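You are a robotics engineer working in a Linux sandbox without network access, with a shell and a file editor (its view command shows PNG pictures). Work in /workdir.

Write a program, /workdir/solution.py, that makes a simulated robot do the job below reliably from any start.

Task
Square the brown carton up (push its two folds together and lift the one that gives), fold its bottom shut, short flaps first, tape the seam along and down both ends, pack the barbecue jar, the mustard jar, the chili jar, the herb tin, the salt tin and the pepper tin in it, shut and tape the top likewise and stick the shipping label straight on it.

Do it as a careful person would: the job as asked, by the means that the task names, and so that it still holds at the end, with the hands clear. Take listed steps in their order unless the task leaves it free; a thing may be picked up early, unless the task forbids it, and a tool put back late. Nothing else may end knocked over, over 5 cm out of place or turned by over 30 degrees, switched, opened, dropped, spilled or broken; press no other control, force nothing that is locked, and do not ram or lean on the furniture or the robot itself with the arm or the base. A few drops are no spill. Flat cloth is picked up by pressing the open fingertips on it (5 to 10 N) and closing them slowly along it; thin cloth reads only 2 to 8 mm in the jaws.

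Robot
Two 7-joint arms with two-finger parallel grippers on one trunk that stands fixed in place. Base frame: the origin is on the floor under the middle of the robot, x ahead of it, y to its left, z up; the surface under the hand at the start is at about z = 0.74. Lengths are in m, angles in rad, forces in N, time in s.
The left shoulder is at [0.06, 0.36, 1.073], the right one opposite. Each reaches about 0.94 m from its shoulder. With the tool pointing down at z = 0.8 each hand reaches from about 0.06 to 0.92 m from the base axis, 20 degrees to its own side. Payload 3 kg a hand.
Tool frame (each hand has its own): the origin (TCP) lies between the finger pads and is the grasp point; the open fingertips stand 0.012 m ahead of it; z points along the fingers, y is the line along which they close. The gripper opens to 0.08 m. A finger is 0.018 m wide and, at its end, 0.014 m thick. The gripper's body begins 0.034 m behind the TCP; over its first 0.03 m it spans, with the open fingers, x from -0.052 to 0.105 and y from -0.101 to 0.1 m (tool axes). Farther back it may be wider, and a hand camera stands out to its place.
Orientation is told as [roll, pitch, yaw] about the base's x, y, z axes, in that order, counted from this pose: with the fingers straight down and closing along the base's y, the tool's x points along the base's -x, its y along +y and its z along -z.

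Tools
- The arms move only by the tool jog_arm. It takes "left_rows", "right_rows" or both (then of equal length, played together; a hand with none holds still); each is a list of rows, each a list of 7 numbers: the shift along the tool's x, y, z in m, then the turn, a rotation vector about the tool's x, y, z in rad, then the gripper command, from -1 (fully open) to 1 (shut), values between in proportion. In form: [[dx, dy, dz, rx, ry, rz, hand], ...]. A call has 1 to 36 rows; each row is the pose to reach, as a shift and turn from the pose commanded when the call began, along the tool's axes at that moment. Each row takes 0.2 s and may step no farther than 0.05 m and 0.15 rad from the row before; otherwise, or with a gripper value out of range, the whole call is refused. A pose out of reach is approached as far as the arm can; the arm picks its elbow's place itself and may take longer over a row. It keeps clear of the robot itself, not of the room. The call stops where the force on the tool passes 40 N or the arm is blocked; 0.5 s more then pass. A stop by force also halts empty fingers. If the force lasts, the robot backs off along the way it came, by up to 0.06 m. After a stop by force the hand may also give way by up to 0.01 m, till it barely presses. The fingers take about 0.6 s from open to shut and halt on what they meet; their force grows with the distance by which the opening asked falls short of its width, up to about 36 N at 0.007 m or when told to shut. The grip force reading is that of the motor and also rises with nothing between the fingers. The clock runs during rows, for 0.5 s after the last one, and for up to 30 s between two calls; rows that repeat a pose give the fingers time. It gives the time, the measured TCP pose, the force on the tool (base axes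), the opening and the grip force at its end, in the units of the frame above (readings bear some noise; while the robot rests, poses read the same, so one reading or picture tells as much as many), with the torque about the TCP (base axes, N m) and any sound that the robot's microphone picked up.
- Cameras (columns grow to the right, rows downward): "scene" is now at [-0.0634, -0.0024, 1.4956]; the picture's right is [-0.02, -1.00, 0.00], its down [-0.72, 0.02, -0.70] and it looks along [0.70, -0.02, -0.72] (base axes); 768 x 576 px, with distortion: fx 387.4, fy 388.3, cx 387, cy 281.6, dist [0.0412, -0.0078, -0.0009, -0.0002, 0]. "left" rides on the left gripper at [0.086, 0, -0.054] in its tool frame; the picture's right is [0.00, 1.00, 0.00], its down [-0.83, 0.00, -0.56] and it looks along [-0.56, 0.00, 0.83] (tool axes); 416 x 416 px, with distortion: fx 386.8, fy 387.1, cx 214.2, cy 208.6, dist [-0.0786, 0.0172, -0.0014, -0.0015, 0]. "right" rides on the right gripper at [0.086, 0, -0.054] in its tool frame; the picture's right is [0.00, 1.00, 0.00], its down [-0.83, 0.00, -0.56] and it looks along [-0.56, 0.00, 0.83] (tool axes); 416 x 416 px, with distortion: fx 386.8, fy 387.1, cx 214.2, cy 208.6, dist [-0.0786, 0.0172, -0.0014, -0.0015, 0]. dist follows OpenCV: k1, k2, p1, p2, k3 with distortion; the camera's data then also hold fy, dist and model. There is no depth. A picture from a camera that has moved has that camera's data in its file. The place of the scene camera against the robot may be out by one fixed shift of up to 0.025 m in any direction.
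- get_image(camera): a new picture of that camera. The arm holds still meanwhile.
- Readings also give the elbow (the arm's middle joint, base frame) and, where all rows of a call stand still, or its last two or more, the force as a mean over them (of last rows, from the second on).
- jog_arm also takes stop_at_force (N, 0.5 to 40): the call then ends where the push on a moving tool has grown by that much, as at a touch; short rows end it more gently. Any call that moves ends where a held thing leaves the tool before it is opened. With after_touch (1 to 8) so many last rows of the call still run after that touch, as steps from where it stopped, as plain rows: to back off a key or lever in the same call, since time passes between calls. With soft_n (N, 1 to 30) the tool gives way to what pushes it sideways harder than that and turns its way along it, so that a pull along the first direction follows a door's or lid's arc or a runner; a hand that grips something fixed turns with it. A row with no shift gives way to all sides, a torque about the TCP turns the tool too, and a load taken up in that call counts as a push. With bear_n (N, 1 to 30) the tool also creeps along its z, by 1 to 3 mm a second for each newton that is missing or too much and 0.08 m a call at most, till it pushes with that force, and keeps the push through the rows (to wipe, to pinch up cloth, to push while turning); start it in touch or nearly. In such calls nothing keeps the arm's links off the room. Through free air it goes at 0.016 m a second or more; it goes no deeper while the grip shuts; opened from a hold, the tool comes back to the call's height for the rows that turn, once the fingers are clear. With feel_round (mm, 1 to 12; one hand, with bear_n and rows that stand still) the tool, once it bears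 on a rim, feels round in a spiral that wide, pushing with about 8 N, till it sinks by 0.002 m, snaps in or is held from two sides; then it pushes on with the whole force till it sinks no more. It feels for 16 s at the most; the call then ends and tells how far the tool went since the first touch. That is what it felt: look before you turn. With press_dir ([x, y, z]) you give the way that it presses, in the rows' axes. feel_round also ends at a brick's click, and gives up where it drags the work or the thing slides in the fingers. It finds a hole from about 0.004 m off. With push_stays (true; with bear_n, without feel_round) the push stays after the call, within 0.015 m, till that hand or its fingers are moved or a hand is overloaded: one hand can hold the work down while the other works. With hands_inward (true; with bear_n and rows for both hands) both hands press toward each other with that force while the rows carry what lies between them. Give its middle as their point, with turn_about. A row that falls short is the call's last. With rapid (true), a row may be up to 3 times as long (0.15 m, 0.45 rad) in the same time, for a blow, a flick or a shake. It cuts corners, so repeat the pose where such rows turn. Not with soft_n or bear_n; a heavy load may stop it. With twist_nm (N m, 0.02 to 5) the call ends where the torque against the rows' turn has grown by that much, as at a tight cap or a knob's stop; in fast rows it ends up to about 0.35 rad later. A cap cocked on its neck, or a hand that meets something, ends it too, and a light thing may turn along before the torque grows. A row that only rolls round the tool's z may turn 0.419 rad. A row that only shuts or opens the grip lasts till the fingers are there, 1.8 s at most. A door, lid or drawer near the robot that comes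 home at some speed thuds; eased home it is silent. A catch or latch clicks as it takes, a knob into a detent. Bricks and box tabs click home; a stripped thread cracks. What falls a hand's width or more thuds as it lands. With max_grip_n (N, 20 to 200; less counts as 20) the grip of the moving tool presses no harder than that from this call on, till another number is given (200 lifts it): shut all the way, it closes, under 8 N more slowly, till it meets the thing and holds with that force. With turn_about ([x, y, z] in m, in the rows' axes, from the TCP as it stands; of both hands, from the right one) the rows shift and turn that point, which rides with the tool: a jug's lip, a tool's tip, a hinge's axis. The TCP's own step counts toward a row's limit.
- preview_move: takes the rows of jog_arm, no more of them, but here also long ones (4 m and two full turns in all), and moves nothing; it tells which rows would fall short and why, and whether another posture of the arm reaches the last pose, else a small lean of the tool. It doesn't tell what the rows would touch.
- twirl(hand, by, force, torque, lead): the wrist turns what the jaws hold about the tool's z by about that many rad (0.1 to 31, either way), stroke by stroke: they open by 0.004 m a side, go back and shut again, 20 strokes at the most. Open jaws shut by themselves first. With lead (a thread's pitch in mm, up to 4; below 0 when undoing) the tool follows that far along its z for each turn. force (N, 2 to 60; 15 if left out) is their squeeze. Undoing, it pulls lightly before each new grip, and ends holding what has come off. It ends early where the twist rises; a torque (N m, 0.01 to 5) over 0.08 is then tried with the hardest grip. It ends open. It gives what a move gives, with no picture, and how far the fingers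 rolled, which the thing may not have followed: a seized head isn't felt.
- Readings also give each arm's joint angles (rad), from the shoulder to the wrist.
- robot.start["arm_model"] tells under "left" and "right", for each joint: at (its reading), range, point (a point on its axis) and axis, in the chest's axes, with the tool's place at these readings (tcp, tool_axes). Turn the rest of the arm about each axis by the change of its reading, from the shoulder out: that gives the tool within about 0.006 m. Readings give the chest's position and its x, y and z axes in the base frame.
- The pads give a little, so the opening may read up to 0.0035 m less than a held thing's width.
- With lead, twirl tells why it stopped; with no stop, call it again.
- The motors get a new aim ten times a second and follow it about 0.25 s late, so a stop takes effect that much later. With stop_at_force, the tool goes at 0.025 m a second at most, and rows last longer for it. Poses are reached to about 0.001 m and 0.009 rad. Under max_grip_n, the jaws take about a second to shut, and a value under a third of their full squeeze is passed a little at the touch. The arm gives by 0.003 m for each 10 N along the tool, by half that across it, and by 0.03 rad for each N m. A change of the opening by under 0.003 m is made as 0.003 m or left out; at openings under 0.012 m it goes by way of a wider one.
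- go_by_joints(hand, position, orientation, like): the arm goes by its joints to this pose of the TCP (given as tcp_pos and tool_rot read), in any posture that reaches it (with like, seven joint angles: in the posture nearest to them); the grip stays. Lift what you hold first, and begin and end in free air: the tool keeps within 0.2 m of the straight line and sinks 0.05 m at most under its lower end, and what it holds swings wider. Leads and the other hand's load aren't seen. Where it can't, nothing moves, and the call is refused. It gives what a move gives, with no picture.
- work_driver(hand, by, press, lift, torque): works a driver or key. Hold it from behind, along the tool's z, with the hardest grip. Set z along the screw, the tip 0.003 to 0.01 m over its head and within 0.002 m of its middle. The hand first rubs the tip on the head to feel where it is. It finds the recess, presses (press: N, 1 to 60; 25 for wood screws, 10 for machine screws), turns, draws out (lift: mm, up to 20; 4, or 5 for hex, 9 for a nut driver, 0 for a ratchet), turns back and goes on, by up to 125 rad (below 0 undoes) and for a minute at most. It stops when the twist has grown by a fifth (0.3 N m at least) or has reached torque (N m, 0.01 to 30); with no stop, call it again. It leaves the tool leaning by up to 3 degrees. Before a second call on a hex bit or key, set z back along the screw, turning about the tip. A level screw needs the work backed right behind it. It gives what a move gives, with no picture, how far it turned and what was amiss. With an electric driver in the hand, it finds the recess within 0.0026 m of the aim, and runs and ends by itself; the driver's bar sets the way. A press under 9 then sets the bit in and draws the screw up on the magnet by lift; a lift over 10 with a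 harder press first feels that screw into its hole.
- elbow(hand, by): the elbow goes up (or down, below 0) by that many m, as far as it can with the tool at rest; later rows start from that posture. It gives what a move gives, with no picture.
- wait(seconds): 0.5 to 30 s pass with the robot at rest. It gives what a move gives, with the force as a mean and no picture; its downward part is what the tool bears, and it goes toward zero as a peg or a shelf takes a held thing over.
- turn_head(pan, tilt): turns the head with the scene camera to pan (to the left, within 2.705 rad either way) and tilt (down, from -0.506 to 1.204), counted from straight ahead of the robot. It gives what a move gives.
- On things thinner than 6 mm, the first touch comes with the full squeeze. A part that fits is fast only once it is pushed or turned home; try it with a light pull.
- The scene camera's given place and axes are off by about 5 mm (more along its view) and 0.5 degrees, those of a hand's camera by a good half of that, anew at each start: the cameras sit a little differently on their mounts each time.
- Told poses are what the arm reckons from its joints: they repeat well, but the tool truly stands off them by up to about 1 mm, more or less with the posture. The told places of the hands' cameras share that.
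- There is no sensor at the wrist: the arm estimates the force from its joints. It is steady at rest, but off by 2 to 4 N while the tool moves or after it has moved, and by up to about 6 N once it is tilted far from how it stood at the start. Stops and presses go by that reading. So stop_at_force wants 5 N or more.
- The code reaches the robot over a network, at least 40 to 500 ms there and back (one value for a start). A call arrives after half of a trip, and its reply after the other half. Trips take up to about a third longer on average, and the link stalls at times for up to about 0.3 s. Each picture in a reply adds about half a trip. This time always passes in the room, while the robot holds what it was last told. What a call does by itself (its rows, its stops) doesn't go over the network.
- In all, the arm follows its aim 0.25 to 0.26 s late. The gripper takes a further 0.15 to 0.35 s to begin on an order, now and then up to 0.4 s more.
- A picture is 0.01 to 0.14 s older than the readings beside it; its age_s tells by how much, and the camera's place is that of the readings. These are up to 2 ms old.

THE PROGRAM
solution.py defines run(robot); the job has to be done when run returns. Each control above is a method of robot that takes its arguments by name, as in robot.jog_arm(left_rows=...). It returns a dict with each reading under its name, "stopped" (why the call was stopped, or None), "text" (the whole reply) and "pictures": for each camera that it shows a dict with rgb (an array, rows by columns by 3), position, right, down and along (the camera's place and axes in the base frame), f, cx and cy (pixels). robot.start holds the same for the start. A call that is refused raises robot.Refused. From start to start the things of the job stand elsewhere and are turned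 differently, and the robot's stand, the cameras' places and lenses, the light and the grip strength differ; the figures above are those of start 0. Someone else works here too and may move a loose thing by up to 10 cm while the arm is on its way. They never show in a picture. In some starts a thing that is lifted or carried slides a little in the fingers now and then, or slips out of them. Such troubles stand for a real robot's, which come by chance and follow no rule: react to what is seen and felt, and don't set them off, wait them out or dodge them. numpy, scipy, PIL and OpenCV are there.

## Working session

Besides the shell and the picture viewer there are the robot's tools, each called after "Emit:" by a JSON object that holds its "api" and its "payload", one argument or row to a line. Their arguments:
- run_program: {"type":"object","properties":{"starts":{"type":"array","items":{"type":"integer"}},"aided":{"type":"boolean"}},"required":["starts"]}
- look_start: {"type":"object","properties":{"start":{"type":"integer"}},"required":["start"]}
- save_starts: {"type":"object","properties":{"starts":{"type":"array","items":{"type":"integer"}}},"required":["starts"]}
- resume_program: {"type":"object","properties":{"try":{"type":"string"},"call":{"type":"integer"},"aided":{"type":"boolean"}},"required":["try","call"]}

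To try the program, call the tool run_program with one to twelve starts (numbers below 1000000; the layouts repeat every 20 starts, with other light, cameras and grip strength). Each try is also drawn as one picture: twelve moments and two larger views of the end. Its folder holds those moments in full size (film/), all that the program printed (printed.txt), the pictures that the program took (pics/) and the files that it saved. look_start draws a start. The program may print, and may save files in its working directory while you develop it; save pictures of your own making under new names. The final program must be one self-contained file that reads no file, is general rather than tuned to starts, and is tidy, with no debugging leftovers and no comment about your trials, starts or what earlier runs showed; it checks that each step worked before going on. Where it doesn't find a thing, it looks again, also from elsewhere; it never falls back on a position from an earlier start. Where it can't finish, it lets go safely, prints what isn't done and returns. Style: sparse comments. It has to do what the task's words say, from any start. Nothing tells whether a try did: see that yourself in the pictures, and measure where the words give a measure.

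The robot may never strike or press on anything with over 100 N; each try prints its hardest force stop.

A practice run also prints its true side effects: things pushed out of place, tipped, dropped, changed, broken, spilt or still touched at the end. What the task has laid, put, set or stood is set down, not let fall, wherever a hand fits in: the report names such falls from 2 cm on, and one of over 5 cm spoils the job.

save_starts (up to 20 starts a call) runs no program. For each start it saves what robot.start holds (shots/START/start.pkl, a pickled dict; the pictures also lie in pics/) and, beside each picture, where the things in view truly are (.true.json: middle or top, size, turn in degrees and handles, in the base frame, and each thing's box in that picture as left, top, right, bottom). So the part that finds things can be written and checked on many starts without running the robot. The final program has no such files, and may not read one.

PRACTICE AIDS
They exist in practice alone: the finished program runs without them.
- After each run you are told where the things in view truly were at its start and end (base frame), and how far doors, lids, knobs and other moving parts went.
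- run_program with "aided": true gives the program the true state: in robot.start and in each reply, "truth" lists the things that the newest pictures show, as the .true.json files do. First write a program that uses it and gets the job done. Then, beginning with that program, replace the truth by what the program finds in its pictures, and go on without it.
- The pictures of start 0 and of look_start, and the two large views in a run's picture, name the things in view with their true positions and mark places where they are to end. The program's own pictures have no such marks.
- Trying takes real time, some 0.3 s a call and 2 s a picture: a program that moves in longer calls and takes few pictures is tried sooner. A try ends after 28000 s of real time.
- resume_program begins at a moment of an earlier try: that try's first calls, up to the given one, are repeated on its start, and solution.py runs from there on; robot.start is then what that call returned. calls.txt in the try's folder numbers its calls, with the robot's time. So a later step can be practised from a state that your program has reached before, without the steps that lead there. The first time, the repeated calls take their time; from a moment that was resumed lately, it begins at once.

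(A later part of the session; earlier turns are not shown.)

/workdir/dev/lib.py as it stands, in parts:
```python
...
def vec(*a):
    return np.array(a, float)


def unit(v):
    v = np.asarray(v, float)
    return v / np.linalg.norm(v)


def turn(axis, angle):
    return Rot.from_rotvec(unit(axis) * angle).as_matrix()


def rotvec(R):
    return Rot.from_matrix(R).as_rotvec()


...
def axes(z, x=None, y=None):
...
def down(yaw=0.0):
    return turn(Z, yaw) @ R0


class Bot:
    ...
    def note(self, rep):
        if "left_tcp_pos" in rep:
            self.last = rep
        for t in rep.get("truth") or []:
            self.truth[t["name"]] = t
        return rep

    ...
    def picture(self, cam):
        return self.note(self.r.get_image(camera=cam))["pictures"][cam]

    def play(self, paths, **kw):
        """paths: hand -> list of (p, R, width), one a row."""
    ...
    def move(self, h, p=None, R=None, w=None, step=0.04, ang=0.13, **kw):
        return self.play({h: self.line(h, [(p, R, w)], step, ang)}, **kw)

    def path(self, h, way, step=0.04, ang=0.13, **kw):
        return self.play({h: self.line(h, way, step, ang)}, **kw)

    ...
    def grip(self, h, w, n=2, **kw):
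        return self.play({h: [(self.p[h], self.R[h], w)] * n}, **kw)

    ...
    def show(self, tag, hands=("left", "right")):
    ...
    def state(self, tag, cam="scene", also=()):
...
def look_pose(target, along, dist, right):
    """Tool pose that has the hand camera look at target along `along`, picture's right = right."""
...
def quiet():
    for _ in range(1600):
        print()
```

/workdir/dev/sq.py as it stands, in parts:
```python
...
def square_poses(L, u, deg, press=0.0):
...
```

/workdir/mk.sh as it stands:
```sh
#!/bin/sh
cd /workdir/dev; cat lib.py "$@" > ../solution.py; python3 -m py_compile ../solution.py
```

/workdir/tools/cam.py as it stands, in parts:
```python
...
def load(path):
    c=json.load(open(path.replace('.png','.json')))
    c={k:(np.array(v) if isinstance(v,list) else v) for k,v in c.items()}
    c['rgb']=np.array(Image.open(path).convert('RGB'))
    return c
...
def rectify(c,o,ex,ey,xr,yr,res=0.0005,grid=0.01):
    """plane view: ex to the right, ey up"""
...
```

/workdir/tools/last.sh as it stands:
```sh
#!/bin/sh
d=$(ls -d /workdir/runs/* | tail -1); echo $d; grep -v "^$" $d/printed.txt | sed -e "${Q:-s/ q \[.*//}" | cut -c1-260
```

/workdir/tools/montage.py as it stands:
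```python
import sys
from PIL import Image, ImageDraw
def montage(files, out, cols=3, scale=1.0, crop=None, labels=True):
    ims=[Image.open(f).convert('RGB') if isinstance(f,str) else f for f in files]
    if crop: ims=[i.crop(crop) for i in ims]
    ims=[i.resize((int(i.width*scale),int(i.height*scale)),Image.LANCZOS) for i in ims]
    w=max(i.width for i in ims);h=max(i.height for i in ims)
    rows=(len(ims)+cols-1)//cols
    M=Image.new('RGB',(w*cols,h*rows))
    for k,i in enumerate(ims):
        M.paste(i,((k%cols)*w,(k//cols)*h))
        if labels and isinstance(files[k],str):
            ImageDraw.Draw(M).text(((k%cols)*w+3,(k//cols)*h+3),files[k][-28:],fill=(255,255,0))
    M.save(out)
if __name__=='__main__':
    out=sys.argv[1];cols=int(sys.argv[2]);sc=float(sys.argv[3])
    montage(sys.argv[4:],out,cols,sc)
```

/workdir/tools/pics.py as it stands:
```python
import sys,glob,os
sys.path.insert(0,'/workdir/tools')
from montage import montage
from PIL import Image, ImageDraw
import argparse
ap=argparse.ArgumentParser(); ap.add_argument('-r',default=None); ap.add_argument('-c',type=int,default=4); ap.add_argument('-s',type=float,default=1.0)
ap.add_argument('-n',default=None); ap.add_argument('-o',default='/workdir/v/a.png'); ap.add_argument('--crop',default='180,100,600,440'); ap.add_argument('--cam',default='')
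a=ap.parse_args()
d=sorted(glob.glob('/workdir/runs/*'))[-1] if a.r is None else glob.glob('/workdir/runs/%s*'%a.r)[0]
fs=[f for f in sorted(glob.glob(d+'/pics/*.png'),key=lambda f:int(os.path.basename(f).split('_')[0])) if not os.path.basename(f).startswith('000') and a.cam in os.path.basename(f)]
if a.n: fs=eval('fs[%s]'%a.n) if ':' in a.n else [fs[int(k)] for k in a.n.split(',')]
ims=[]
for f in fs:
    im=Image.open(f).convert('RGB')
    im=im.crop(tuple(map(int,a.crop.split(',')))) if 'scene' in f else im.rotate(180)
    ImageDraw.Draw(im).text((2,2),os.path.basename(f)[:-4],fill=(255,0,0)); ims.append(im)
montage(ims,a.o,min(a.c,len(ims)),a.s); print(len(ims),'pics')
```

```bash
cd /workdir && cat > dev/kin.py <<'E'

class Arm:
    """Kinematics of one arm, in the base frame."""

    def __init__(self, start, h):
        m = start["arm_model"][h]
        chest, C = np.array(start["chest position"]), np.array(start["chest axes"]).T
        self.at, self.range = np.array(m["at"]), np.array(m["range"])
        self.point = np.array(m["point"]) @ C.T + chest
        self.axis = np.array([unit(C @ a) for a in m["axis"]])
        self.tcp, self.tool = C @ m["tcp"] + chest, Rot.from_matrix(C @ np.array(m["tool_axes"]).T).as_matrix()
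        self.K = [np.cross(np.eye(3), a) for a in self.axis]

    def chain(self, q):
        R, t, points, axes_ = np.eye(3), np.zeros(3), [], []
        for p, a, K, d in zip(self.point, self.axis, self.K, q - self.at):
            points.append(R @ p + t)
            axes_.append(R @ a)
            S = np.eye(3) + math.sin(d) * K + (1 - math.cos(d)) * K @ K
            R, t = R @ S, R @ (p - S @ p) + t
        return R @ self.tcp + t, R @ self.tool, np.array(points), np.array(axes_)

    def solve(self, p, R, q, rounds=60):
        q = np.array(q, float)
        lo, hi = self.range.T + [[0.03], [-0.03]]
        for _ in range(rounds):
            pc, Rc, points, ax = self.chain(q)
            e = np.r_[p - pc, 0.3 * rotvec(R @ Rc.T)]
            if np.linalg.norm(e) < 3e-4:
                break
            J = np.vstack([np.cross(ax, pc - points).T, 0.3 * ax.T])
            W = np.clip(np.minimum(q - lo, hi - q) / 0.4, 0.02, 1)
            dq = W * (J.T @ np.linalg.solve((J * W) @ J.T + 1e-4 * np.eye(6), e))
            q = np.clip(q + dq * min(1, 0.3 / np.abs(dq).max()), lo, hi)
        return q, np.linalg.norm(e)

    def margin(self, q):
        return np.min(np.minimum(q - self.range[:, 0], self.range[:, 1] - q))
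E
cat > tools/off.py <<'E'
import pickle,numpy as np
exec(open('/workdir/dev/lib.py').read()); exec(open('/workdir/dev/kin.py').read())
np.set_printoptions(precision=3,suppress=True,linewidth=200)
S=pickle.load(open('/workdir/shots/4/start.pkl','rb'))
ARM={h:Arm(S,h) for h in ('left','right')}
def follow(h,way,q=None,p=None,R=None,verbose=True):
    a=ARM[h]; q=a.at.copy() if q is None else np.array(q,float)
    p0,Rs=a.chain(q)[:2]
    for k,(p,R) in enumerate(way):
        p=p0 if p is None else np.array(p,float); R=Rs if R is None else R
        rv=rotvec(Rs.T@R); n=max(1,int(np.linalg.norm(p-p0)/0.03),int(np.linalg.norm(rv)/0.1)); worst=0; mm=9
        for i in range(1,n+1):
            q,e=a.solve(p0+(p-p0)*i/n,Rs@Rot.from_rotvec(rv*i/n).as_matrix(),q); worst=max(worst,e); mm=min(mm,a.margin(q))
        pts=a.chain(q)[2]
        if verbose: print(h,k,p,'err %.4f marg %.2f'%(worst,mm),'q',np.round(q,2),'elbow',pts[3].round(2),'wrist',pts[5].round(2))
        p0,Rs=p,R
    return q
E
cat > /tmp/t.py <<'E'
exec(open('/workdir/tools/off.py').read())
def gunR(phi,zdir=Y):
    # handle points back/up at phi; tool x along handle rear
    t=np.cross(Z,zdir)
    return axes(zdir,x=t*np.cos(np.radians(phi))+Z*np.sin(np.radians(phi)))
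q=follow('right',[((0.53,-0.385,0.9),down(0.17)),((0.5,-0.25,1.0),gunR(0)),((0.5,-0.05,1.0),gunR(30)),((0.8,-0.05,1.0),gunR(130)),((0.6,-0.05,1.1),gunR(60)),((0.35,-0.05,1.05),gunR(45)),((0.2,-0.05,0.9),gunR(0))])
print()
z=unit([1,1,0])
q=follow('right',[((0.53,-0.385,0.9),down(0.17)),((0.5,-0.25,1.0),gunR(0,z)),((0.5,-0.05,1.0),gunR(30,z)),((0.7,-0.3,1.0),gunR(130,z)),((0.6,-0.2,1.1),gunR(60,z)),((0.4,0.05,1.05),gunR(45,z)),((0.3,0.15,0.9),gunR(0,z))])
E
python3 /tmp/t.py
```

```text
right 0 [ 0.53  -0.385  0.9  ] err 0.0000 marg 0.54 q [ 0.09  0.07 -0.14  2.5   0.02  0.58 -0.24] elbow [ 0.16 -0.36  1.38] wrist [ 0.44 -0.38  1.11]
right 1 [ 0.5  -0.25  1.  ] err 0.0000 marg 0.55 q [-0.09  0.2  -0.15  2.41  1.38  1.72 -1.06] elbow [ 0.2  -0.39  1.37] wrist [ 0.46 -0.46  1.08]
right 2 [ 0.5  -0.05  1.  ] err 0.0000 marg 0.58 q [ 0.17  0.2   0.09  2.41  1.78  1.43 -0.53] elbow [ 0.2  -0.33  1.37] wrist [ 0.46 -0.26  1.08]
right 3 [ 0.8  -0.05  1.  ] err 0.0000 marg 0.38 q [0.13 0.96 0.05 1.18 1.62 1.42 1.69] elbow [ 0.36 -0.32  1.19] wrist [ 0.73 -0.26  1.05]
right 4 [ 0.6  -0.05  1.1 ] err 0.0000 marg 0.52 q [0.14 0.22 0.08 2.1  1.71 1.4  0.28] elbow [ 0.21 -0.33  1.36] wrist [ 0.54 -0.26  1.16]
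right 5 [ 0.35 -0.05  1.05] err 0.0000 marg 0.17 q [ 0.23 -0.31  0.16  2.86  1.93  1.4  -0.22] elbow [ 0.04 -0.35  1.4 ] wrist [ 0.3  -0.26  1.12]
right 6 [ 0.2  -0.05  0.9 ] err 0.0151 marg 0.03 q [ 2.15 -0.85 -1.93  3.01  1.89  0.84 -1.97] elbow [ 0.27 -0.53  1.26] wrist [ 0.23 -0.26  0.98]

right 0 [ 0.53  -0.385  0.9  ] err 0.0000 marg 0.54 q [ 0.09  0.07 -0.14  2.5   0.02  0.58 -0.24] elbow [ 0.16 -0.36  1.38] wrist [ 0.44 -0.38  1.11]
right 1 [ 0.5  -0.25  1.  ] err 0.0000 marg 0.19 q [ 0.15 -0.14 -0.21  2.84  2.24  1.27 -1.25] elbow [ 0.1  -0.37  1.4 ] wrist [ 0.33 -0.38  1.08]
right 2 [ 0.5  -0.05  1.  ] err 0.0101 marg 0.03 q [ 0.49 -0.    0.05  2.66  2.83  1.1  -0.92] elbow [ 0.13 -0.32  1.39] wrist [ 0.35 -0.19  1.09]
right 3 [ 0.7 -0.3  1. ] err 0.0000 marg 0.05 q [ 0.09  0.34 -0.22  2.21  2.18  1.26  1.23] elbow [ 0.24 -0.36  1.34] wrist [ 0.52 -0.41  1.08]
right 4 [ 0.6 -0.2  1.1] err 0.0000 marg 0.53 q [ 0.26 -0.13 -0.14  2.51  2.32  0.98 -0.  ] elbow [ 0.1  -0.36  1.4 ] wrist [ 0.42 -0.32  1.18]
right 5 [0.4  0.05 1.05] err 0.0678 marg 0.03 q [ 2.25 -1.7  -1.68  2.68  2.83  1.01 -2.45] elbow [ 0.32 -0.55  1.02] wrist [ 0.31 -0.16  1.04]
right 6 [0.3  0.15 0.9 ] err 0.0435 marg 0.03 q [ 2.77 -1.68 -2.    2.52  2.7   1.42 -2.99] elbow [ 0.38 -0.4   1.  ] wrist [ 0.22 -0.06  0.91]
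```

```bash
cd /workdir && cat > dev/e6.py <<'E'

def gunR(phi, zdir=Y):
    t = np.cross(Z, zdir)
    return axes(zdir, x=t * np.cos(np.radians(phi)) + Z * np.sin(np.radians(phi)))

def run(robot):
    b = Bot(robot)
    g = b.truth["red tape gun"]; yaw = np.radians(g["yaw"])
    a = turn(Z, yaw) @ X
    G = np.array(g["handles"][0]) + a * 0.04
    print(G)
    b.path("right", [(G + Z * 0.12, down(yaw), 0.05), (G,)])
    b.grip("right", 0.0, 3); b.show("grip", ["right"])
    b.move("right", G + Z * 0.15, step=0.02); b.note(robot.wait(seconds=0.5)); b.show("lift", ["right"])
    b.state("lift", also=["red tape gun"])
    P = vec(0.42, -0.1, 1.0)
    b.path("right", [(vec(0.5, -0.25, 1.0), gunR(0)), (P,)]); b.note(robot.wait(seconds=0.5)); b.show("held", ["right"])
    b.state("held", also=["red tape gun"])
    roller = P + vec(0.19, 0, -0.03)
    for al, d, rt in (((0, -1, -0.01), 0.2, X), ((0, -1, -1), 0.15, X), ((0, -0.2, -1), 0.17, X), ((-0.6, -1, -0.5), 0.17, X)):
        p, R = look_pose(roller - X * 0.03, al, d, rt)
        b.move("left", p, R); b.show("look", ["left"]); b.picture("left")
    b.move("left", vec(0.5, 0.25, 1.1), down())
    b.move("right", vec(0.55, 0.0, 0.95), gunR(100))
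    b.picture("scene")
    quiet()
E
./mk.sh e6.py
```

```text
(no output)
```

Emit:
{"api": "run_program", "payload": {
  "starts": [4],
  "aided": true
}}

```text
start 4: the program ran to its end; ended at 30 s after 19 calls; force stops 0; side effects: mo gun is still touched; picture: runs/014_start4/film.png
truly, at the start (base frame, m): brown carton middle [0.585, 0.035, 0.742], turned -90.0 degrees; barbecue jar middle [0.671, 0.405, 0.777], turned -100.0 degrees; brown carton inside top [0.54, 0.035, 0.828], turned -90.0 degrees; mustard jar middle [0.768, 0.135, 0.777], turned 111.0 degrees; chili jar middle [0.772, -0.035, 0.777], turned 102.0 degrees; herb tin middle [0.582, 0.281, 0.769], turned 166.0 degrees; salt tin middle [0.483, 0.392, 0.769], turned 5.0 degrees; pepper tin middle [0.716, 0.299, 0.769], turned 125.0 degrees; shipping label middle [0.66, -0.51, 0.815], turned -90.0 degrees; brown carton back wall middle [0.585, -0.135, 0.752], turned to 178.0 degrees (shut 90.0, open 0.0); brown carton back bottom flap middle [0.491, -0.135, 0.752], turned to 0.0 degrees (shut 90.0, open 0.0); brown carton back top flap middle [0.679, -0.135, 0.752], turned to 0.0 degrees (shut 90.0, open 0.0); brown carton right bottom flap middle [0.495, -0.17, 0.745], turned to -0.0 degrees (shut 90.0, open 0.0); red tape gun middle [0.584, -0.361, 0.769], turned 10.0 degrees; brown carton left wall middle [0.585, 0.07, 0.749], turned to 2.0 degrees (shut 90.0, open 0.0); brown carton front bottom flap middle [0.491, 0.035, 0.742], turned to 0.0 degrees (shut 90.0, open 0.0)
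truly, at the end (base frame, m): barbecue jar middle [0.671, 0.405, 0.777], turned -100.0 degrees; brown carton inside top [0.54, 0.035, 0.828], turned -90.0 degrees; mustard jar middle [0.768, 0.135, 0.777], turned 111.0 degrees; chili jar middle [0.772, -0.035, 0.777], turned 102.0 degrees; herb tin middle [0.582, 0.281, 0.769], turned 166.0 degrees; salt tin middle [0.483, 0.392, 0.769], turned 5.0 degrees; pepper tin middle [0.716, 0.299, 0.769], turned 125.0 degrees; shipping label middle [0.66, -0.51, 0.815], turned -90.0 degrees; red tape gun middle [0.558, -0.018, 0.897], turned -115.0 degrees; brown carton left wall middle [0.585, 0.07, 0.749], turned to 2.0 degrees (shut 90.0, open 0.0); brown carton front bottom flap middle [0.491, 0.035, 0.742], turned to 0.0 degrees (shut 90.0, open 0.0); brown carton left bottom flap middle [0.495, 0.07, 0.749], turned to 0.0 degrees (shut 90.0, open 0.0); brown carton back wall middle [0.585, -0.135, 0.752], turned to 178.0 degrees (shut 90.0, open 0.0); brown carton back bottom flap middle [0.491, -0.135, 0.751], turned to 0.1 degrees (shut 90.0, open 0.0); brown carton left top flap middle [0.675, 0.07, 0.749], turned to 0.0 degrees (shut 90.0, open 0.0); brown carton back top flap middle [0.679, -0.135, 0.752], turned to 0.0 degrees (shut 90.0, open 0.0)
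truly, parts that move: brown carton back wall turns from 90 (shut) to 0 (open) degrees: 178 at the start, 178 to 178 on the way, 178 at the end; brown carton back bottom flap turns from 90 (shut) to 0 (open) degrees: 0 at the start, 0 to 0.1 on the way, 0.1 at the end; brown carton back top flap turns from 90 (shut) to 0 (open) degrees: 0 at the start, 0 to 0 on the way, 0 at the end; brown carton right bottom flap turns from 90 (shut) to 0 (open) degrees: -0 at the start, -0 to -0 on the way, -0 at the end; brown carton left wall turns from 90 (shut) to 0 (open) degrees: 2 at the start, 2 to 2 on the way, 2 at the end; brown carton front bottom flap turns from 90 (shut) to 0 (open) degrees: 0 at the start, 0 to 0 on the way, 0 at the end; brown carton left bottom flap turns from 90 (shut) to 0 (open) degrees: 0 at the start, 0 to 0 on the way, 0 at the end; brown carton left top flap turns from 90 (shut) to 0 (open) degrees: 0 at the start, 0 to 0 on the way, 0 at the end
1.7  1.5 -1.1]
## held n=9 t=13.1 backW=178; bbf=0; brown carton [0.585, 0.035, 0.742] y-90.0 t0; btf=0; fbf=0; inside [0.54, 0.035, 0.828] y-90.0 tNone; lbf=0; leftW=2; rbf=-0; red tape gun [0.474, -0.1, 1.017] y0.0 t90
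== look t=16.6 stopped: None
   l [0.58  0.006 1.011] e [0 0 0] r0.01 F [-2.3  1.5  3.1] T [0.13, -0.05, 0.3] w 0.0801 gf 0.2 q [ 0.4  0.2 -0.   2.1  1.3  0.9 -2.1]
== look t=18.6 stopped: None
   l [ 0.582 -0.086  1.038] e [ 2  3 -1] r0.00 F [ 1.5  5.  -1.8] T [-0.27, -0.04, -0.29] w 0.0798 gf 0.0 q [ 0.8  0.4 -0.1  1.7  0.2  1.  -1. ]
== look t=20.4 stopped: None
   l [ 0.586 -0.119  1.054] e [6 6 1] r0.03 F [-0.3 19.3 -0.5] T [-0.51, -0.11, -1.41] w 0.0798 gf 0.1 q [ 0.9  0.8 -0.2  0.8 -0.2  1.7 -0.8]
== look t=22.7 stopped: None
   l [ 0.616 -0.058  1.038] e [0 0 1] r0.00 F [-2.3  0.8  2.7] T [0.17, -0.37, 0.12] w 0.0801 gf 0.0 q [ 0.5  0.6  0.1  1.3  0.5  1.4 -1.6]
```

```bash
cd /workdir && Q=1 tools/last.sh | head -20 | cut -c1-260; python3 tools/pics.py -c 4 -s 1.0 --crop 180,60,600,476
```

```text
/workdir/runs/014_start4
7 picssed: -e expression #1, char 1: missing command
```

View /workdir/v/a.png

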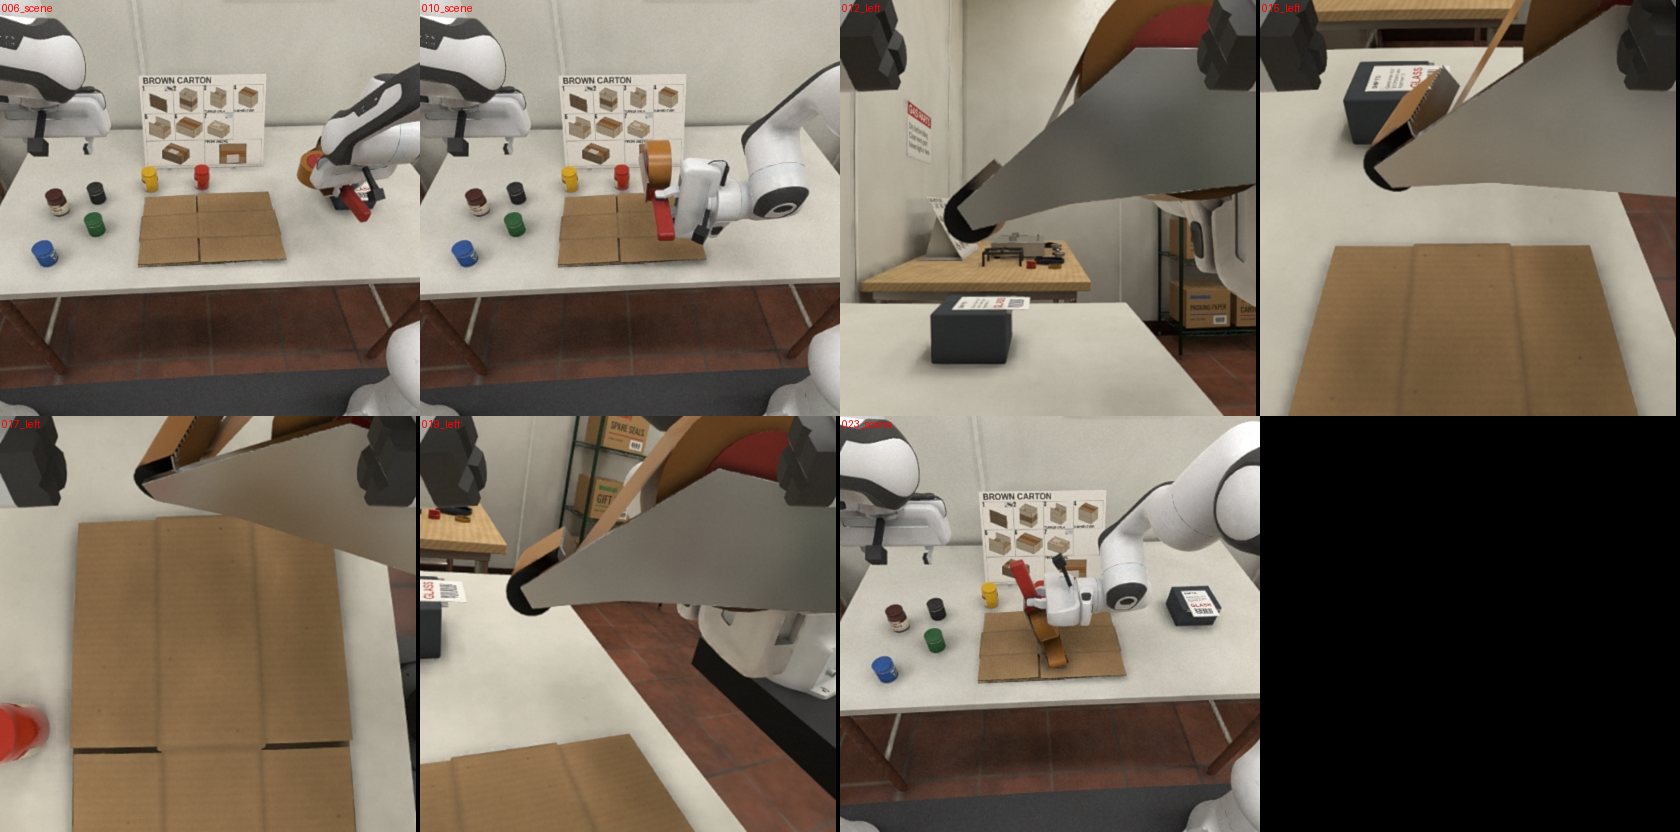

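```bash
cd /workdir && cat tools/last.sh; head -14 runs/014_start4/printed.txt | cut -c1-220; cat > /tmp/t.py <<'E'
import sys; sys.path.insert(0,'/workdir/tools')
from cam import *
from PIL import Image
c=load('/workdir/runs/014_start4/pics/012_left.png')
a=rectify(c,(0.42,-0.1+0.027,1.0),(1,0,0),(0,0,1),(0.06,0.23),(-0.07,0.07),0.00025)
c=load('/workdir/runs/003_start0/pics/022_right.png')
b=rectify(c,(0.521,-0.328,0.795),(1,0,0),(0,1,0),(0.0,0.23),(-0.07,0.09),0.00025)
im=Image.new('RGB',(a.width+b.width,max(a.height,b.height))); im.paste(a,(0,0)); im.paste(b,(a.width,0)); im.save('/workdir/v/a.png')
E
python3 /tmp/t.py
```

```text
#!/bin/sh
d=$(ls -d /workdir/runs/* | tail -1); echo $d; grep -v "^$" $d/printed.txt | sed -e "${Q:-s/ q \[.*//}" | cut -c1-260
[ 0.53439231 -0.38705407  0.769     ]
== grip t=4.4 stopped: None
   r [ 0.535 -0.387  0.769] e [1 0 0] r0.00 F [-1.8  0.6  1.1] T [-0.21, -0.28, 0.05] w 0.0219 gf 33.9 q [ 0.   0.4 -0.1  2.4  0.1  0.3 -0.3]
== lift t=7.7 stopped: None
   r [ 0.534 -0.387  0.919] e [0 0 0] r0.00 F [-2.4  0.2 -3.4] T [-0.39, 0.01, 0.1] w 0.0219 gf 34.0 q [ 0.1  0.  -0.1  2.5  0.   0.6 -0.2]
## lift n=6 t=7.7 backW=178; bbf=0; brown carton [0.585, 0.035, 0.742] y-90.0 t0; btf=0; inside [0.54, 0.035, 0.828] y-90.0 tNone; lbf=0; rbf=-0; red tape gun [0.584, -0.361, 0.919] y10.0 t0
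== held t=13.1 stopped: None
   r [ 0.42 -0.1   1.  ] e [0 0 0] r0.00 F [ 0.9 -0.4 -5.3] T [-0.17, 0.08, -0.18] w 0.0219 gf 33.8 q [ 0.1  0.   0.   2.7  1.7  1.5 -1.1]
## held n=9 t=13.1 backW=178; bbf=0; brown carton [0.585, 0.035, 0.742] y-90.0 t0; btf=0; fbf=0; inside [0.54, 0.035, 0.828] y-90.0 tNone; lbf=0; leftW=2; rbf=-0; red tape gun [0.474, -0.1, 1.017] y0.0 t90
== look t=16.6 stopped: None
   l [0.58  0.006 1.011] e [0 0 0] r0.01 F [-2.3  1.5  3.1] T [0.13, -0.05, 0.3] w 0.0801 gf 0.2 q [ 0.4  0.2 -0.   2.1  1.3  0.9 -2.1]
== look t=18.6 stopped: None
   l [ 0.582 -0.086  1.038] e [ 2  3 -1] r0.00 F [ 1.5  5.  -1.8] T [-0.27, -0.04, -0.29] w 0.0798 gf 0.0 q [ 0.8  0.4 -0.1  1.7  0.2  1.  -1. ]
== look t=20.4 stopped: None
```

View /workdir/v/a.png

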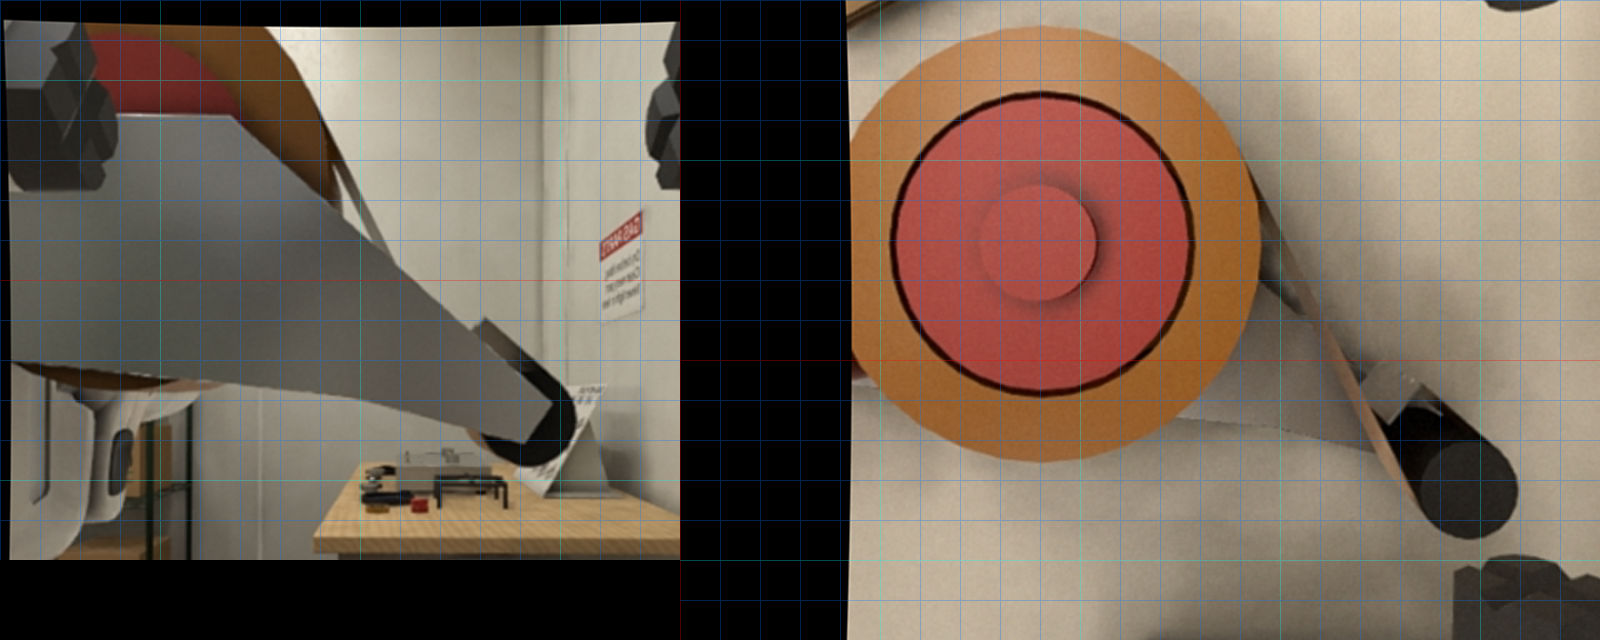

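```bash
cd /workdir
cat > dev/gun.py <<'E'

ROLLER = vec(-0.193, -0.034, 0)
def gunR(phi, zdir=Y):
    t = np.cross(Z, zdir)
    return axes(zdir, x=t * np.cos(np.radians(phi)) + Z * np.sin(np.radians(phi)))

def gun_pose(roller, phi, zdir=Y):
    R = gunR(phi, zdir)
    return np.asarray(roller, float) - R @ ROLLER, R
E
cat > dev/e7.py <<'E'

def run(robot):
    b = Bot(robot); b.w["right"] = 0.0
    b.path("left", [(vec(0.585, 0.06, 0.85), down(), 0.0), (vec(0.585, 0.06, 0.775),)])
    b.move("left", vec(0.585, 0.06, 0.755), step=0.005); b.show("hold", ["left"])
    y = -0.12
    b.path("right", [gun_pose((0.66, y, 0.86), 50), gun_pose((0.66, y, 0.78), 50)]); b.show("above", ["right"])
    b.move("right", *gun_pose((0.66, y, 0.755), 50), step=0.004); b.show("press", ["right"]); b.state("press", also=["red tape gun"])
    for x in (0.63, 0.60, 0.55):
        b.move("right", *gun_pose((x, y, 0.755), 50), step=0.01); b.show("roll", ["right"])
    b.state("rolled", also=["red tape gun"])
    b.move("right", *gun_pose((0.53, y, 0.80), 50), step=0.01); b.show("lift", ["right"]); b.state("lift", also=["red tape gun"])
    for phi in (70, 90, 110):
        b.path("right", [gun_pose((0.53, y, 0.80), phi - 10), gun_pose((0.53, y, 0.80), phi)]); b.show("tilt", ["right"]); b.state("tilt", also=["red tape gun"])
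    b.move("right", *gun_pose((0.52, y, 0.86), 110), step=0.01); b.show("lift", ["right"]); b.state("lift", also=["red tape gun"])
    quiet()
E
./mk.sh gun.py e7.py; python3 -c "
exec(open('tools/off.py').read()); exec(open('dev/gun.py').read())
print(gunR(0), gun_pose((0.66,0,0.76),50))"
```

```text
[[-1.  0.  0.]
 [ 0. -0.  1.]
 [ 0.  1.  0.]] (array([0.562, 0.   , 0.93 ]), array([[-0.643,  0.766,  0.   ],
       [ 0.   , -0.   ,  1.   ],
       [ 0.766,  0.643,  0.   ]]))
```

Emit:
{"api": "resume_program", "payload": {
  "try": "014_start4",
  "call": 9,
  "aided": true
}}

```text
start 4: the program ran to its end; ended at 40 s after 19 calls; force stops 0; side effects: mo carton left is still touched; mo gun is still touched; picture: runs/015_start4/film.png
truly, at the start (base frame, m): brown carton middle [0.585, 0.035, 0.742], turned -90.0 degrees; barbecue jar middle [0.671, 0.405, 0.777], turned -100.0 degrees; brown carton inside top [0.54, 0.035, 0.828], turned -90.0 degrees; mustard jar middle [0.768, 0.135, 0.777], turned 111.0 degrees; chili jar middle [0.772, -0.035, 0.777], turned 102.0 degrees; herb tin middle [0.582, 0.281, 0.769], turned 166.0 degrees; salt tin middle [0.483, 0.392, 0.769], turned 5.0 degrees; pepper tin middle [0.716, 0.299, 0.769], turned 125.0 degrees; shipping label middle [0.66, -0.51, 0.815], turned -90.0 degrees; brown carton back wall middle [0.585, -0.135, 0.752], turned to 178.0 degrees (shut 90.0, open 0.0); brown carton back bottom flap middle [0.491, -0.135, 0.752], turned to 0.0 degrees (shut 90.0, open 0.0); brown carton back top flap middle [0.679, -0.135, 0.752], turned to 0.0 degrees (shut 90.0, open 0.0); brown carton right bottom flap middle [0.495, -0.17, 0.745], turned to -0.0 degrees (shut 90.0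, open 0.0); red tape gun middle [0.584, -0.361, 0.769], turned 10.0 degrees; brown carton left wall middle [0.585, 0.07, 0.749], turned to 2.0 degrees (shut 90.0, open 0.0); brown carton front bottom flap middle [0.491, 0.035, 0.742], turned to 0.0 degrees (shut 90.0, open 0.0)
truly, at the end (base frame, m): brown carton middle [0.586, 0.034, 0.742], turned -90.0 degrees; barbecue jar middle [0.671, 0.405, 0.777], turned -100.0 degrees; brown carton inside top [0.541, 0.034, 0.828], turned -90.0 degrees; mustard jar middle [0.768, 0.135, 0.777], turned 111.0 degrees; chili jar middle [0.772, -0.035, 0.777], turned 102.0 degrees; herb tin middle [0.582, 0.281, 0.769], turned 166.0 degrees; salt tin middle [0.483, 0.392, 0.769], turned 5.0 degrees; pepper tin middle [0.716, 0.299, 0.769], turned 125.0 degrees; shipping label middle [0.66, -0.51, 0.815], turned -90.0 degrees; brown carton left wall middle [0.586, 0.07, 0.748], turned to 2.0 degrees (shut 90.0, open 0.0); red tape gun middle [0.616, -0.12, 0.974], turned 180.0 degrees; brown carton left bottom flap middle [0.496, 0.07, 0.748], turned to 0.0 degrees (shut 90.0, open 0.0); brown carton left top flap middle [0.676, 0.069, 0.748], turned to 0.0 degrees (shut 90.0, open 0.0); brown carton front bottom flap middle [0.492, 0.035, 0.742], turned to 0.1 degrees (shut 90.0, open 0.0); brown carton front top flap middle [0.68, 0.034, 0.742], turned to 0.1 degrees (shut 90.0, open 0.0); brown carton back wall middle [0.586, -0.135, 0.752], turned to 178.0 degrees (shut 90.0, open 0.0)
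truly, parts that move: brown carton back wall turns from 90 (shut) to 0 (open) degrees: 178 at the start, 178 to 178 on the way, 178 at the end; brown carton back bottom flap turns from 90 (shut) to 0 (open) degrees: 0 at the start, 0 to 0 on the way, 0 at the end; brown carton back top flap turns from 90 (shut) to 0 (open) degrees: 0 at the start, 0 to 0 on the way, 0 at the end; brown carton right bottom flap turns from 90 (shut) to 0 (open) degrees: -0 at the start, -0 to -0 on the way, -0 at the end; brown carton left wall turns from 90 (shut) to 0 (open) degrees: 2 at the start, 2 to 2 on the way, 2 at the end; brown carton front bottom flap turns from 90 (shut) to 0 (open) degrees: 0 at the start, 0 to 0.1 on the way, 0.1 at the end; brown carton left bottom flap turns from 90 (shut) to 0 (open) degrees: 0 at the start, 0 to 0 on the way, 0 at the end; brown carton left top flap turns from 90 (shut) to 0 (open) degrees: 0 at the start, 0 to 0 on the way, 0 at the end
, 0.034, 0.742] y-90.0 t0; fbf=0.1; ftf=0.1; inside [0.541, 0.034, 0.828] y-90.0 tNone; lbf=0; leftW=2; ltf=0; red tape gun [0.581, -0.121, 0.94] y-40.0 t90
== tilt t=37.5 stopped: None
   r [ 0.628 -0.12   0.971] e [0 0 1] r0.01 F [ 1.6 -1.  -5.6] T [-0.27, -0.07, -0.02] w 0.0219 gf 34.0 q [0.1 0.5 0.  2.  1.6 1.5 1. ]
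## tilt n=18 t=37.5 backW=178; brown carton [0.586, 0.034, 0.742] y-90.0 t0; fbf=0.1; ftf=0.1; inside [0.541, 0.034, 0.828] y-90.0 tNone; lbf=0; leftW=2; ltf=0; red tape gun [0.626, -0.12, 0.914] y179.0 t90
== lift t=39.7 stopped: None
   r [ 0.618 -0.12   1.03 ] e [0 0 1] r0.00 F [ 2.  -0.7 -8.5] T [0.13, -0.05, -0.14] w 0.0219 gf 33.9 q [0.1 0.4 0.  2.1 1.6 1.5 1. ]
## lift n=20 t=39.7 backW=178; brown carton [0.586, 0.034, 0.742] y-90.0 t0; fbf=0.1; ftf=0.1; inside [0.541, 0.034, 0.828] y-90.0 tNone; lbf=0; leftW=2; ltf=0; red tape gun [0.616, -0.12, 0.974] y180.0 t90
```

```bash
cd /workdir && tools/last.sh | sed 's/backW.*red tape gun//' | cut -c1-200; python3 tools/pics.py -c 3 -s 2.0 --crop 310,120,570,350
```

```text
/workdir/runs/015_start4
== hold t=22.2 stopped: None
   l [0.584 0.061 0.762] e [-1  1  7] r0.01 F [-3.9  2.5 14.7] T [-0.19, -0.08, -0.1] w 0.0 gf 26.0
== above t=24.6 stopped: None
   r [ 0.562 -0.12   0.951] e [0 0 1] r0.01 F [ 2.4  0.7 -6. ] T [-0.02, 0.14, 0.01] w 0.0219 gf 34.0
== press t=26.6 stopped: None
   r [ 0.563 -0.119  0.931] e [1 1 6] r0.04 F [ 0.1 -1.4  5. ] T [-0.07, -0.96, -0.11] w 0.0219 gf 34.3
## press n=6 t=26.6  [0.612, -0.12, 0.903] y0.0 t90
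== roll t=28.1 stopped: None
   r [ 0.534 -0.12   0.93 ] e [2 0 5] r0.04 F [ 0.8 -0.4  3.5] T [0.0, -0.91, -0.47] w 0.0222 gf 33.8
== roll t=29.5 stopped: None
   r [ 0.504 -0.12   0.929] e [2 0 4] r0.04 F [ 3.  -2.4  5.5] T [-0.21, -1.12, -0.18] w 0.0222 gf 33.2
== roll t=31.1 stopped: None
   r [ 0.453 -0.12   0.928] e [1 0 4] r0.04 F [ 2.5 -1.2  4.6] T [-0.14, -1.16, -0.11] w 0.0222 gf 33.5
## rolled n=10 t=31.1 bbf=0; brown carton [0.586, 0.034, 0.742] y-90.0 t0; fbf=0.1; ftf=0.1; inside [0.541, 0.035, 0.828] y-90.0 tNone; lbf=0; leftW=2; ltf=0; rbf=-0; red tape gun [0.503, -0.121, 0.90
== lift t=32.9 stopped: None
   r [ 0.432 -0.12   0.97 ] e [0 1 0] r0.00 F [ 0.5 -1.  -6.6] T [0.09, -0.02, -0.34] w 0.0219 gf 34.0
## lift n=12 t=32.9  [0.479, -0.12, 0.939] y0.0 t90
== tilt t=34.4 stopped: None
   r [ 0.496 -0.12   0.994] e [0 0 1] r0.01 F [ 1.1 -1.  -6.1] T [0.08, -0.03, -0.35] w 0.0219 gf 34.2
## tilt n=14 t=34.4  [0.531, -0.121, 0.949] y-1.0 t90
== tilt t=36.0 stopped: None
   r [ 0.564 -0.12   0.994] e [0 0 1] r0.01 F [ 0.3 -1.4 -5.7] T [-0.17, -0.09, -0.26] w 0.0219 gf 34.0
## tilt n=16 t=36.0  [0.581, -0.121, 0.94] y-40.0 t90
== tilt t=37.5 stopped: None
   r [ 0.628 -0.12   0.971] e [0 0 1] r0.01 F [ 1.6 -1.  -5.6] T [-0.27, -0.07, -0.02] w 0.0219 gf 34.0
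## tilt n=18 t=37.5  [0.626, -0.12, 0.914] y179.0 t90
== lift t=39.7 stopped: None
   r [ 0.618 -0.12   1.03 ] e [0 0 1] r0.00 F [ 2.  -0.7 -8.5] T [0.13, -0.05, -0.14] w 0.0219 gf 33.9
## lift n=20 t=39.7  [0.616, -0.12, 0.974] y180.0 t90
7 pics
```

View /workdir/v/a.png

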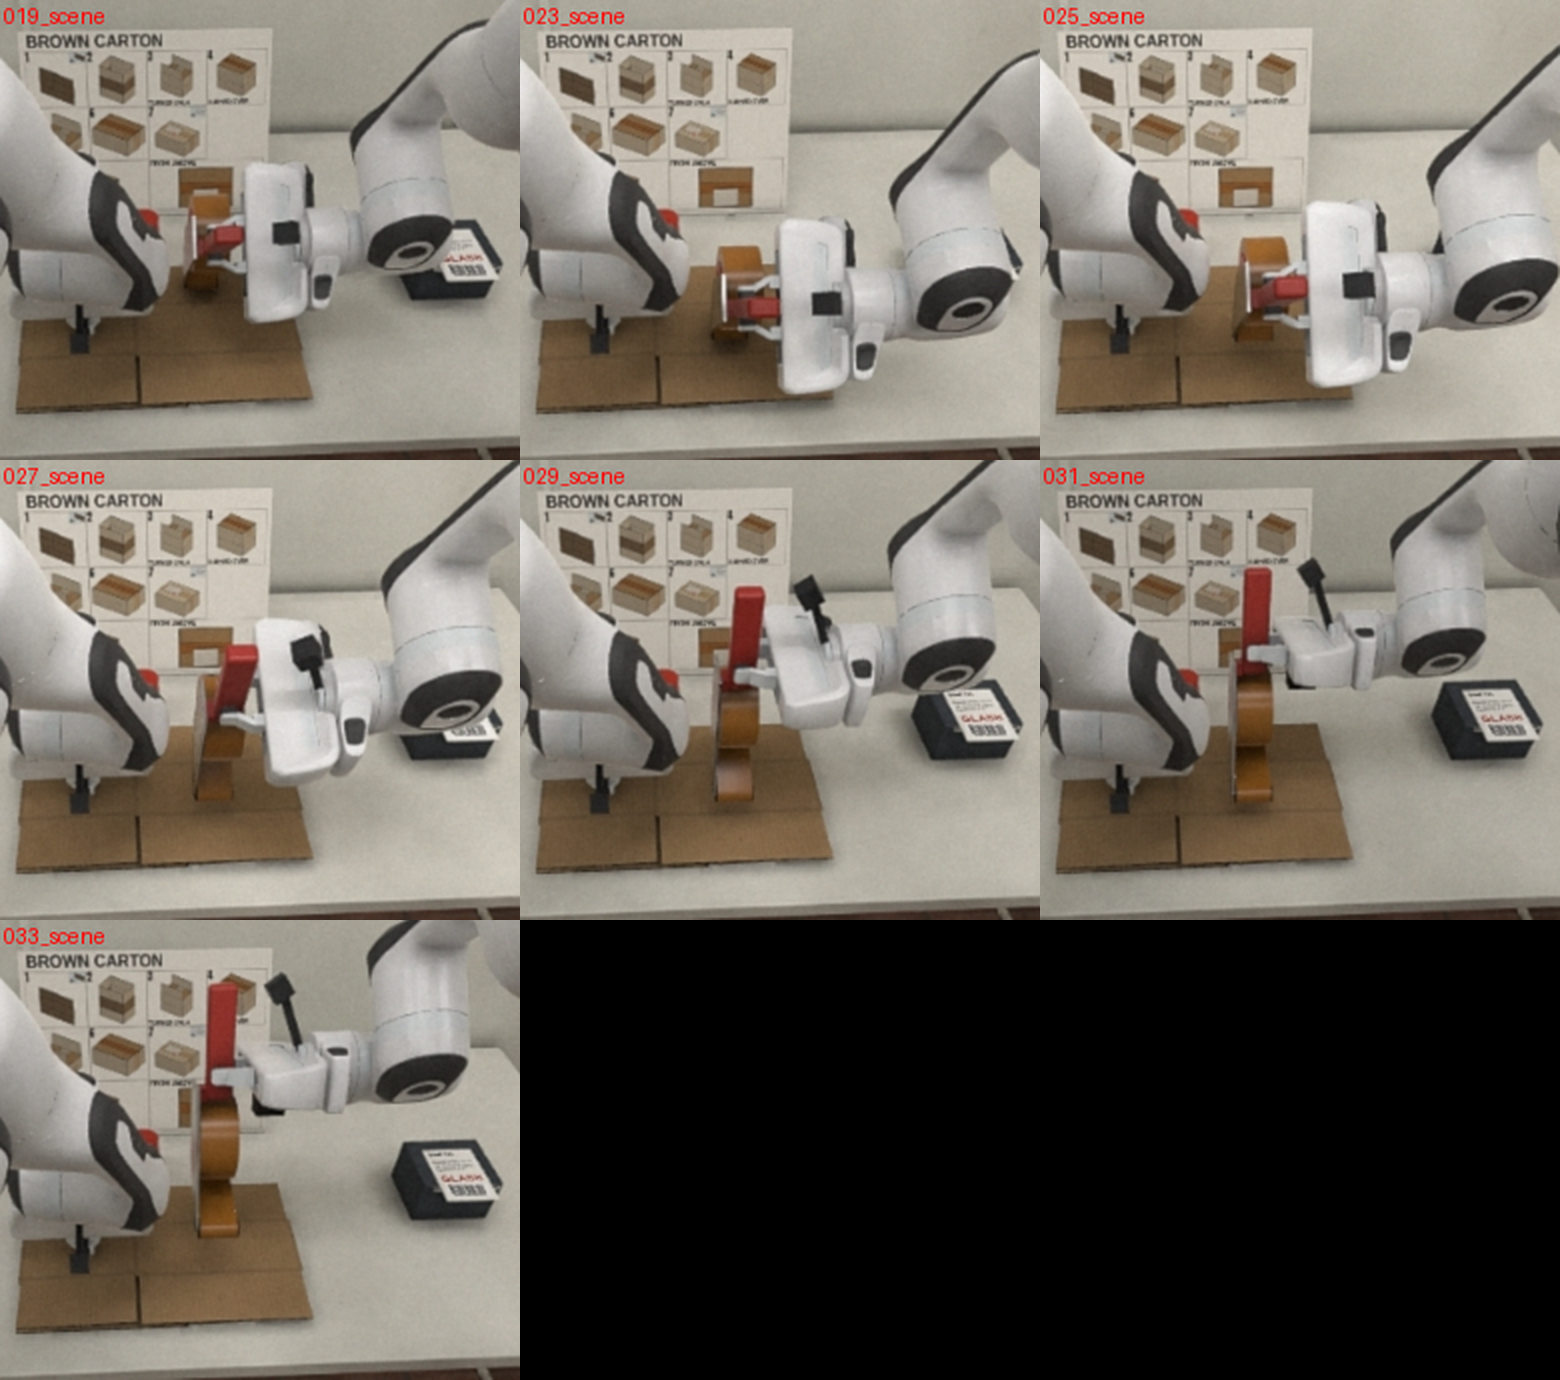

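```bash
cd /workdir
cat > dev/e8.py <<'E'

def run(robot):
    b = Bot(robot)
    u = -Y; L = vec(0.585, 0.155, 0.74)
    def go(a, c, press):
        return b.play({"right": [square_poses(L, u, d, press)[1] for d in np.linspace(a, c, int(abs(c - a) / 3) + 2)[1:]]})
    go(135, 133, 0.005); b.state("133")
    for k in range(2):
        b.note(robot.wait(seconds=15)); b.show("wait", ["right"])
    go(133, 100, 0.001); b.state("100"); b.show("100", ["right"])
    go(100, 88, -0.004); b.state("88")
    b.move("right", b.p["right"] + u * 0.05 + Z * 0.03, step=0.005); b.state("free")
    b.move("right", b.p["right"] + u * 0.03 + Z * 0.05, step=0.01); b.state("free")
    b.note(robot.wait(seconds=10)); b.state("waited")
    quiet()
E
./mk.sh sq.py e8.py
```

```text
(no output)
```

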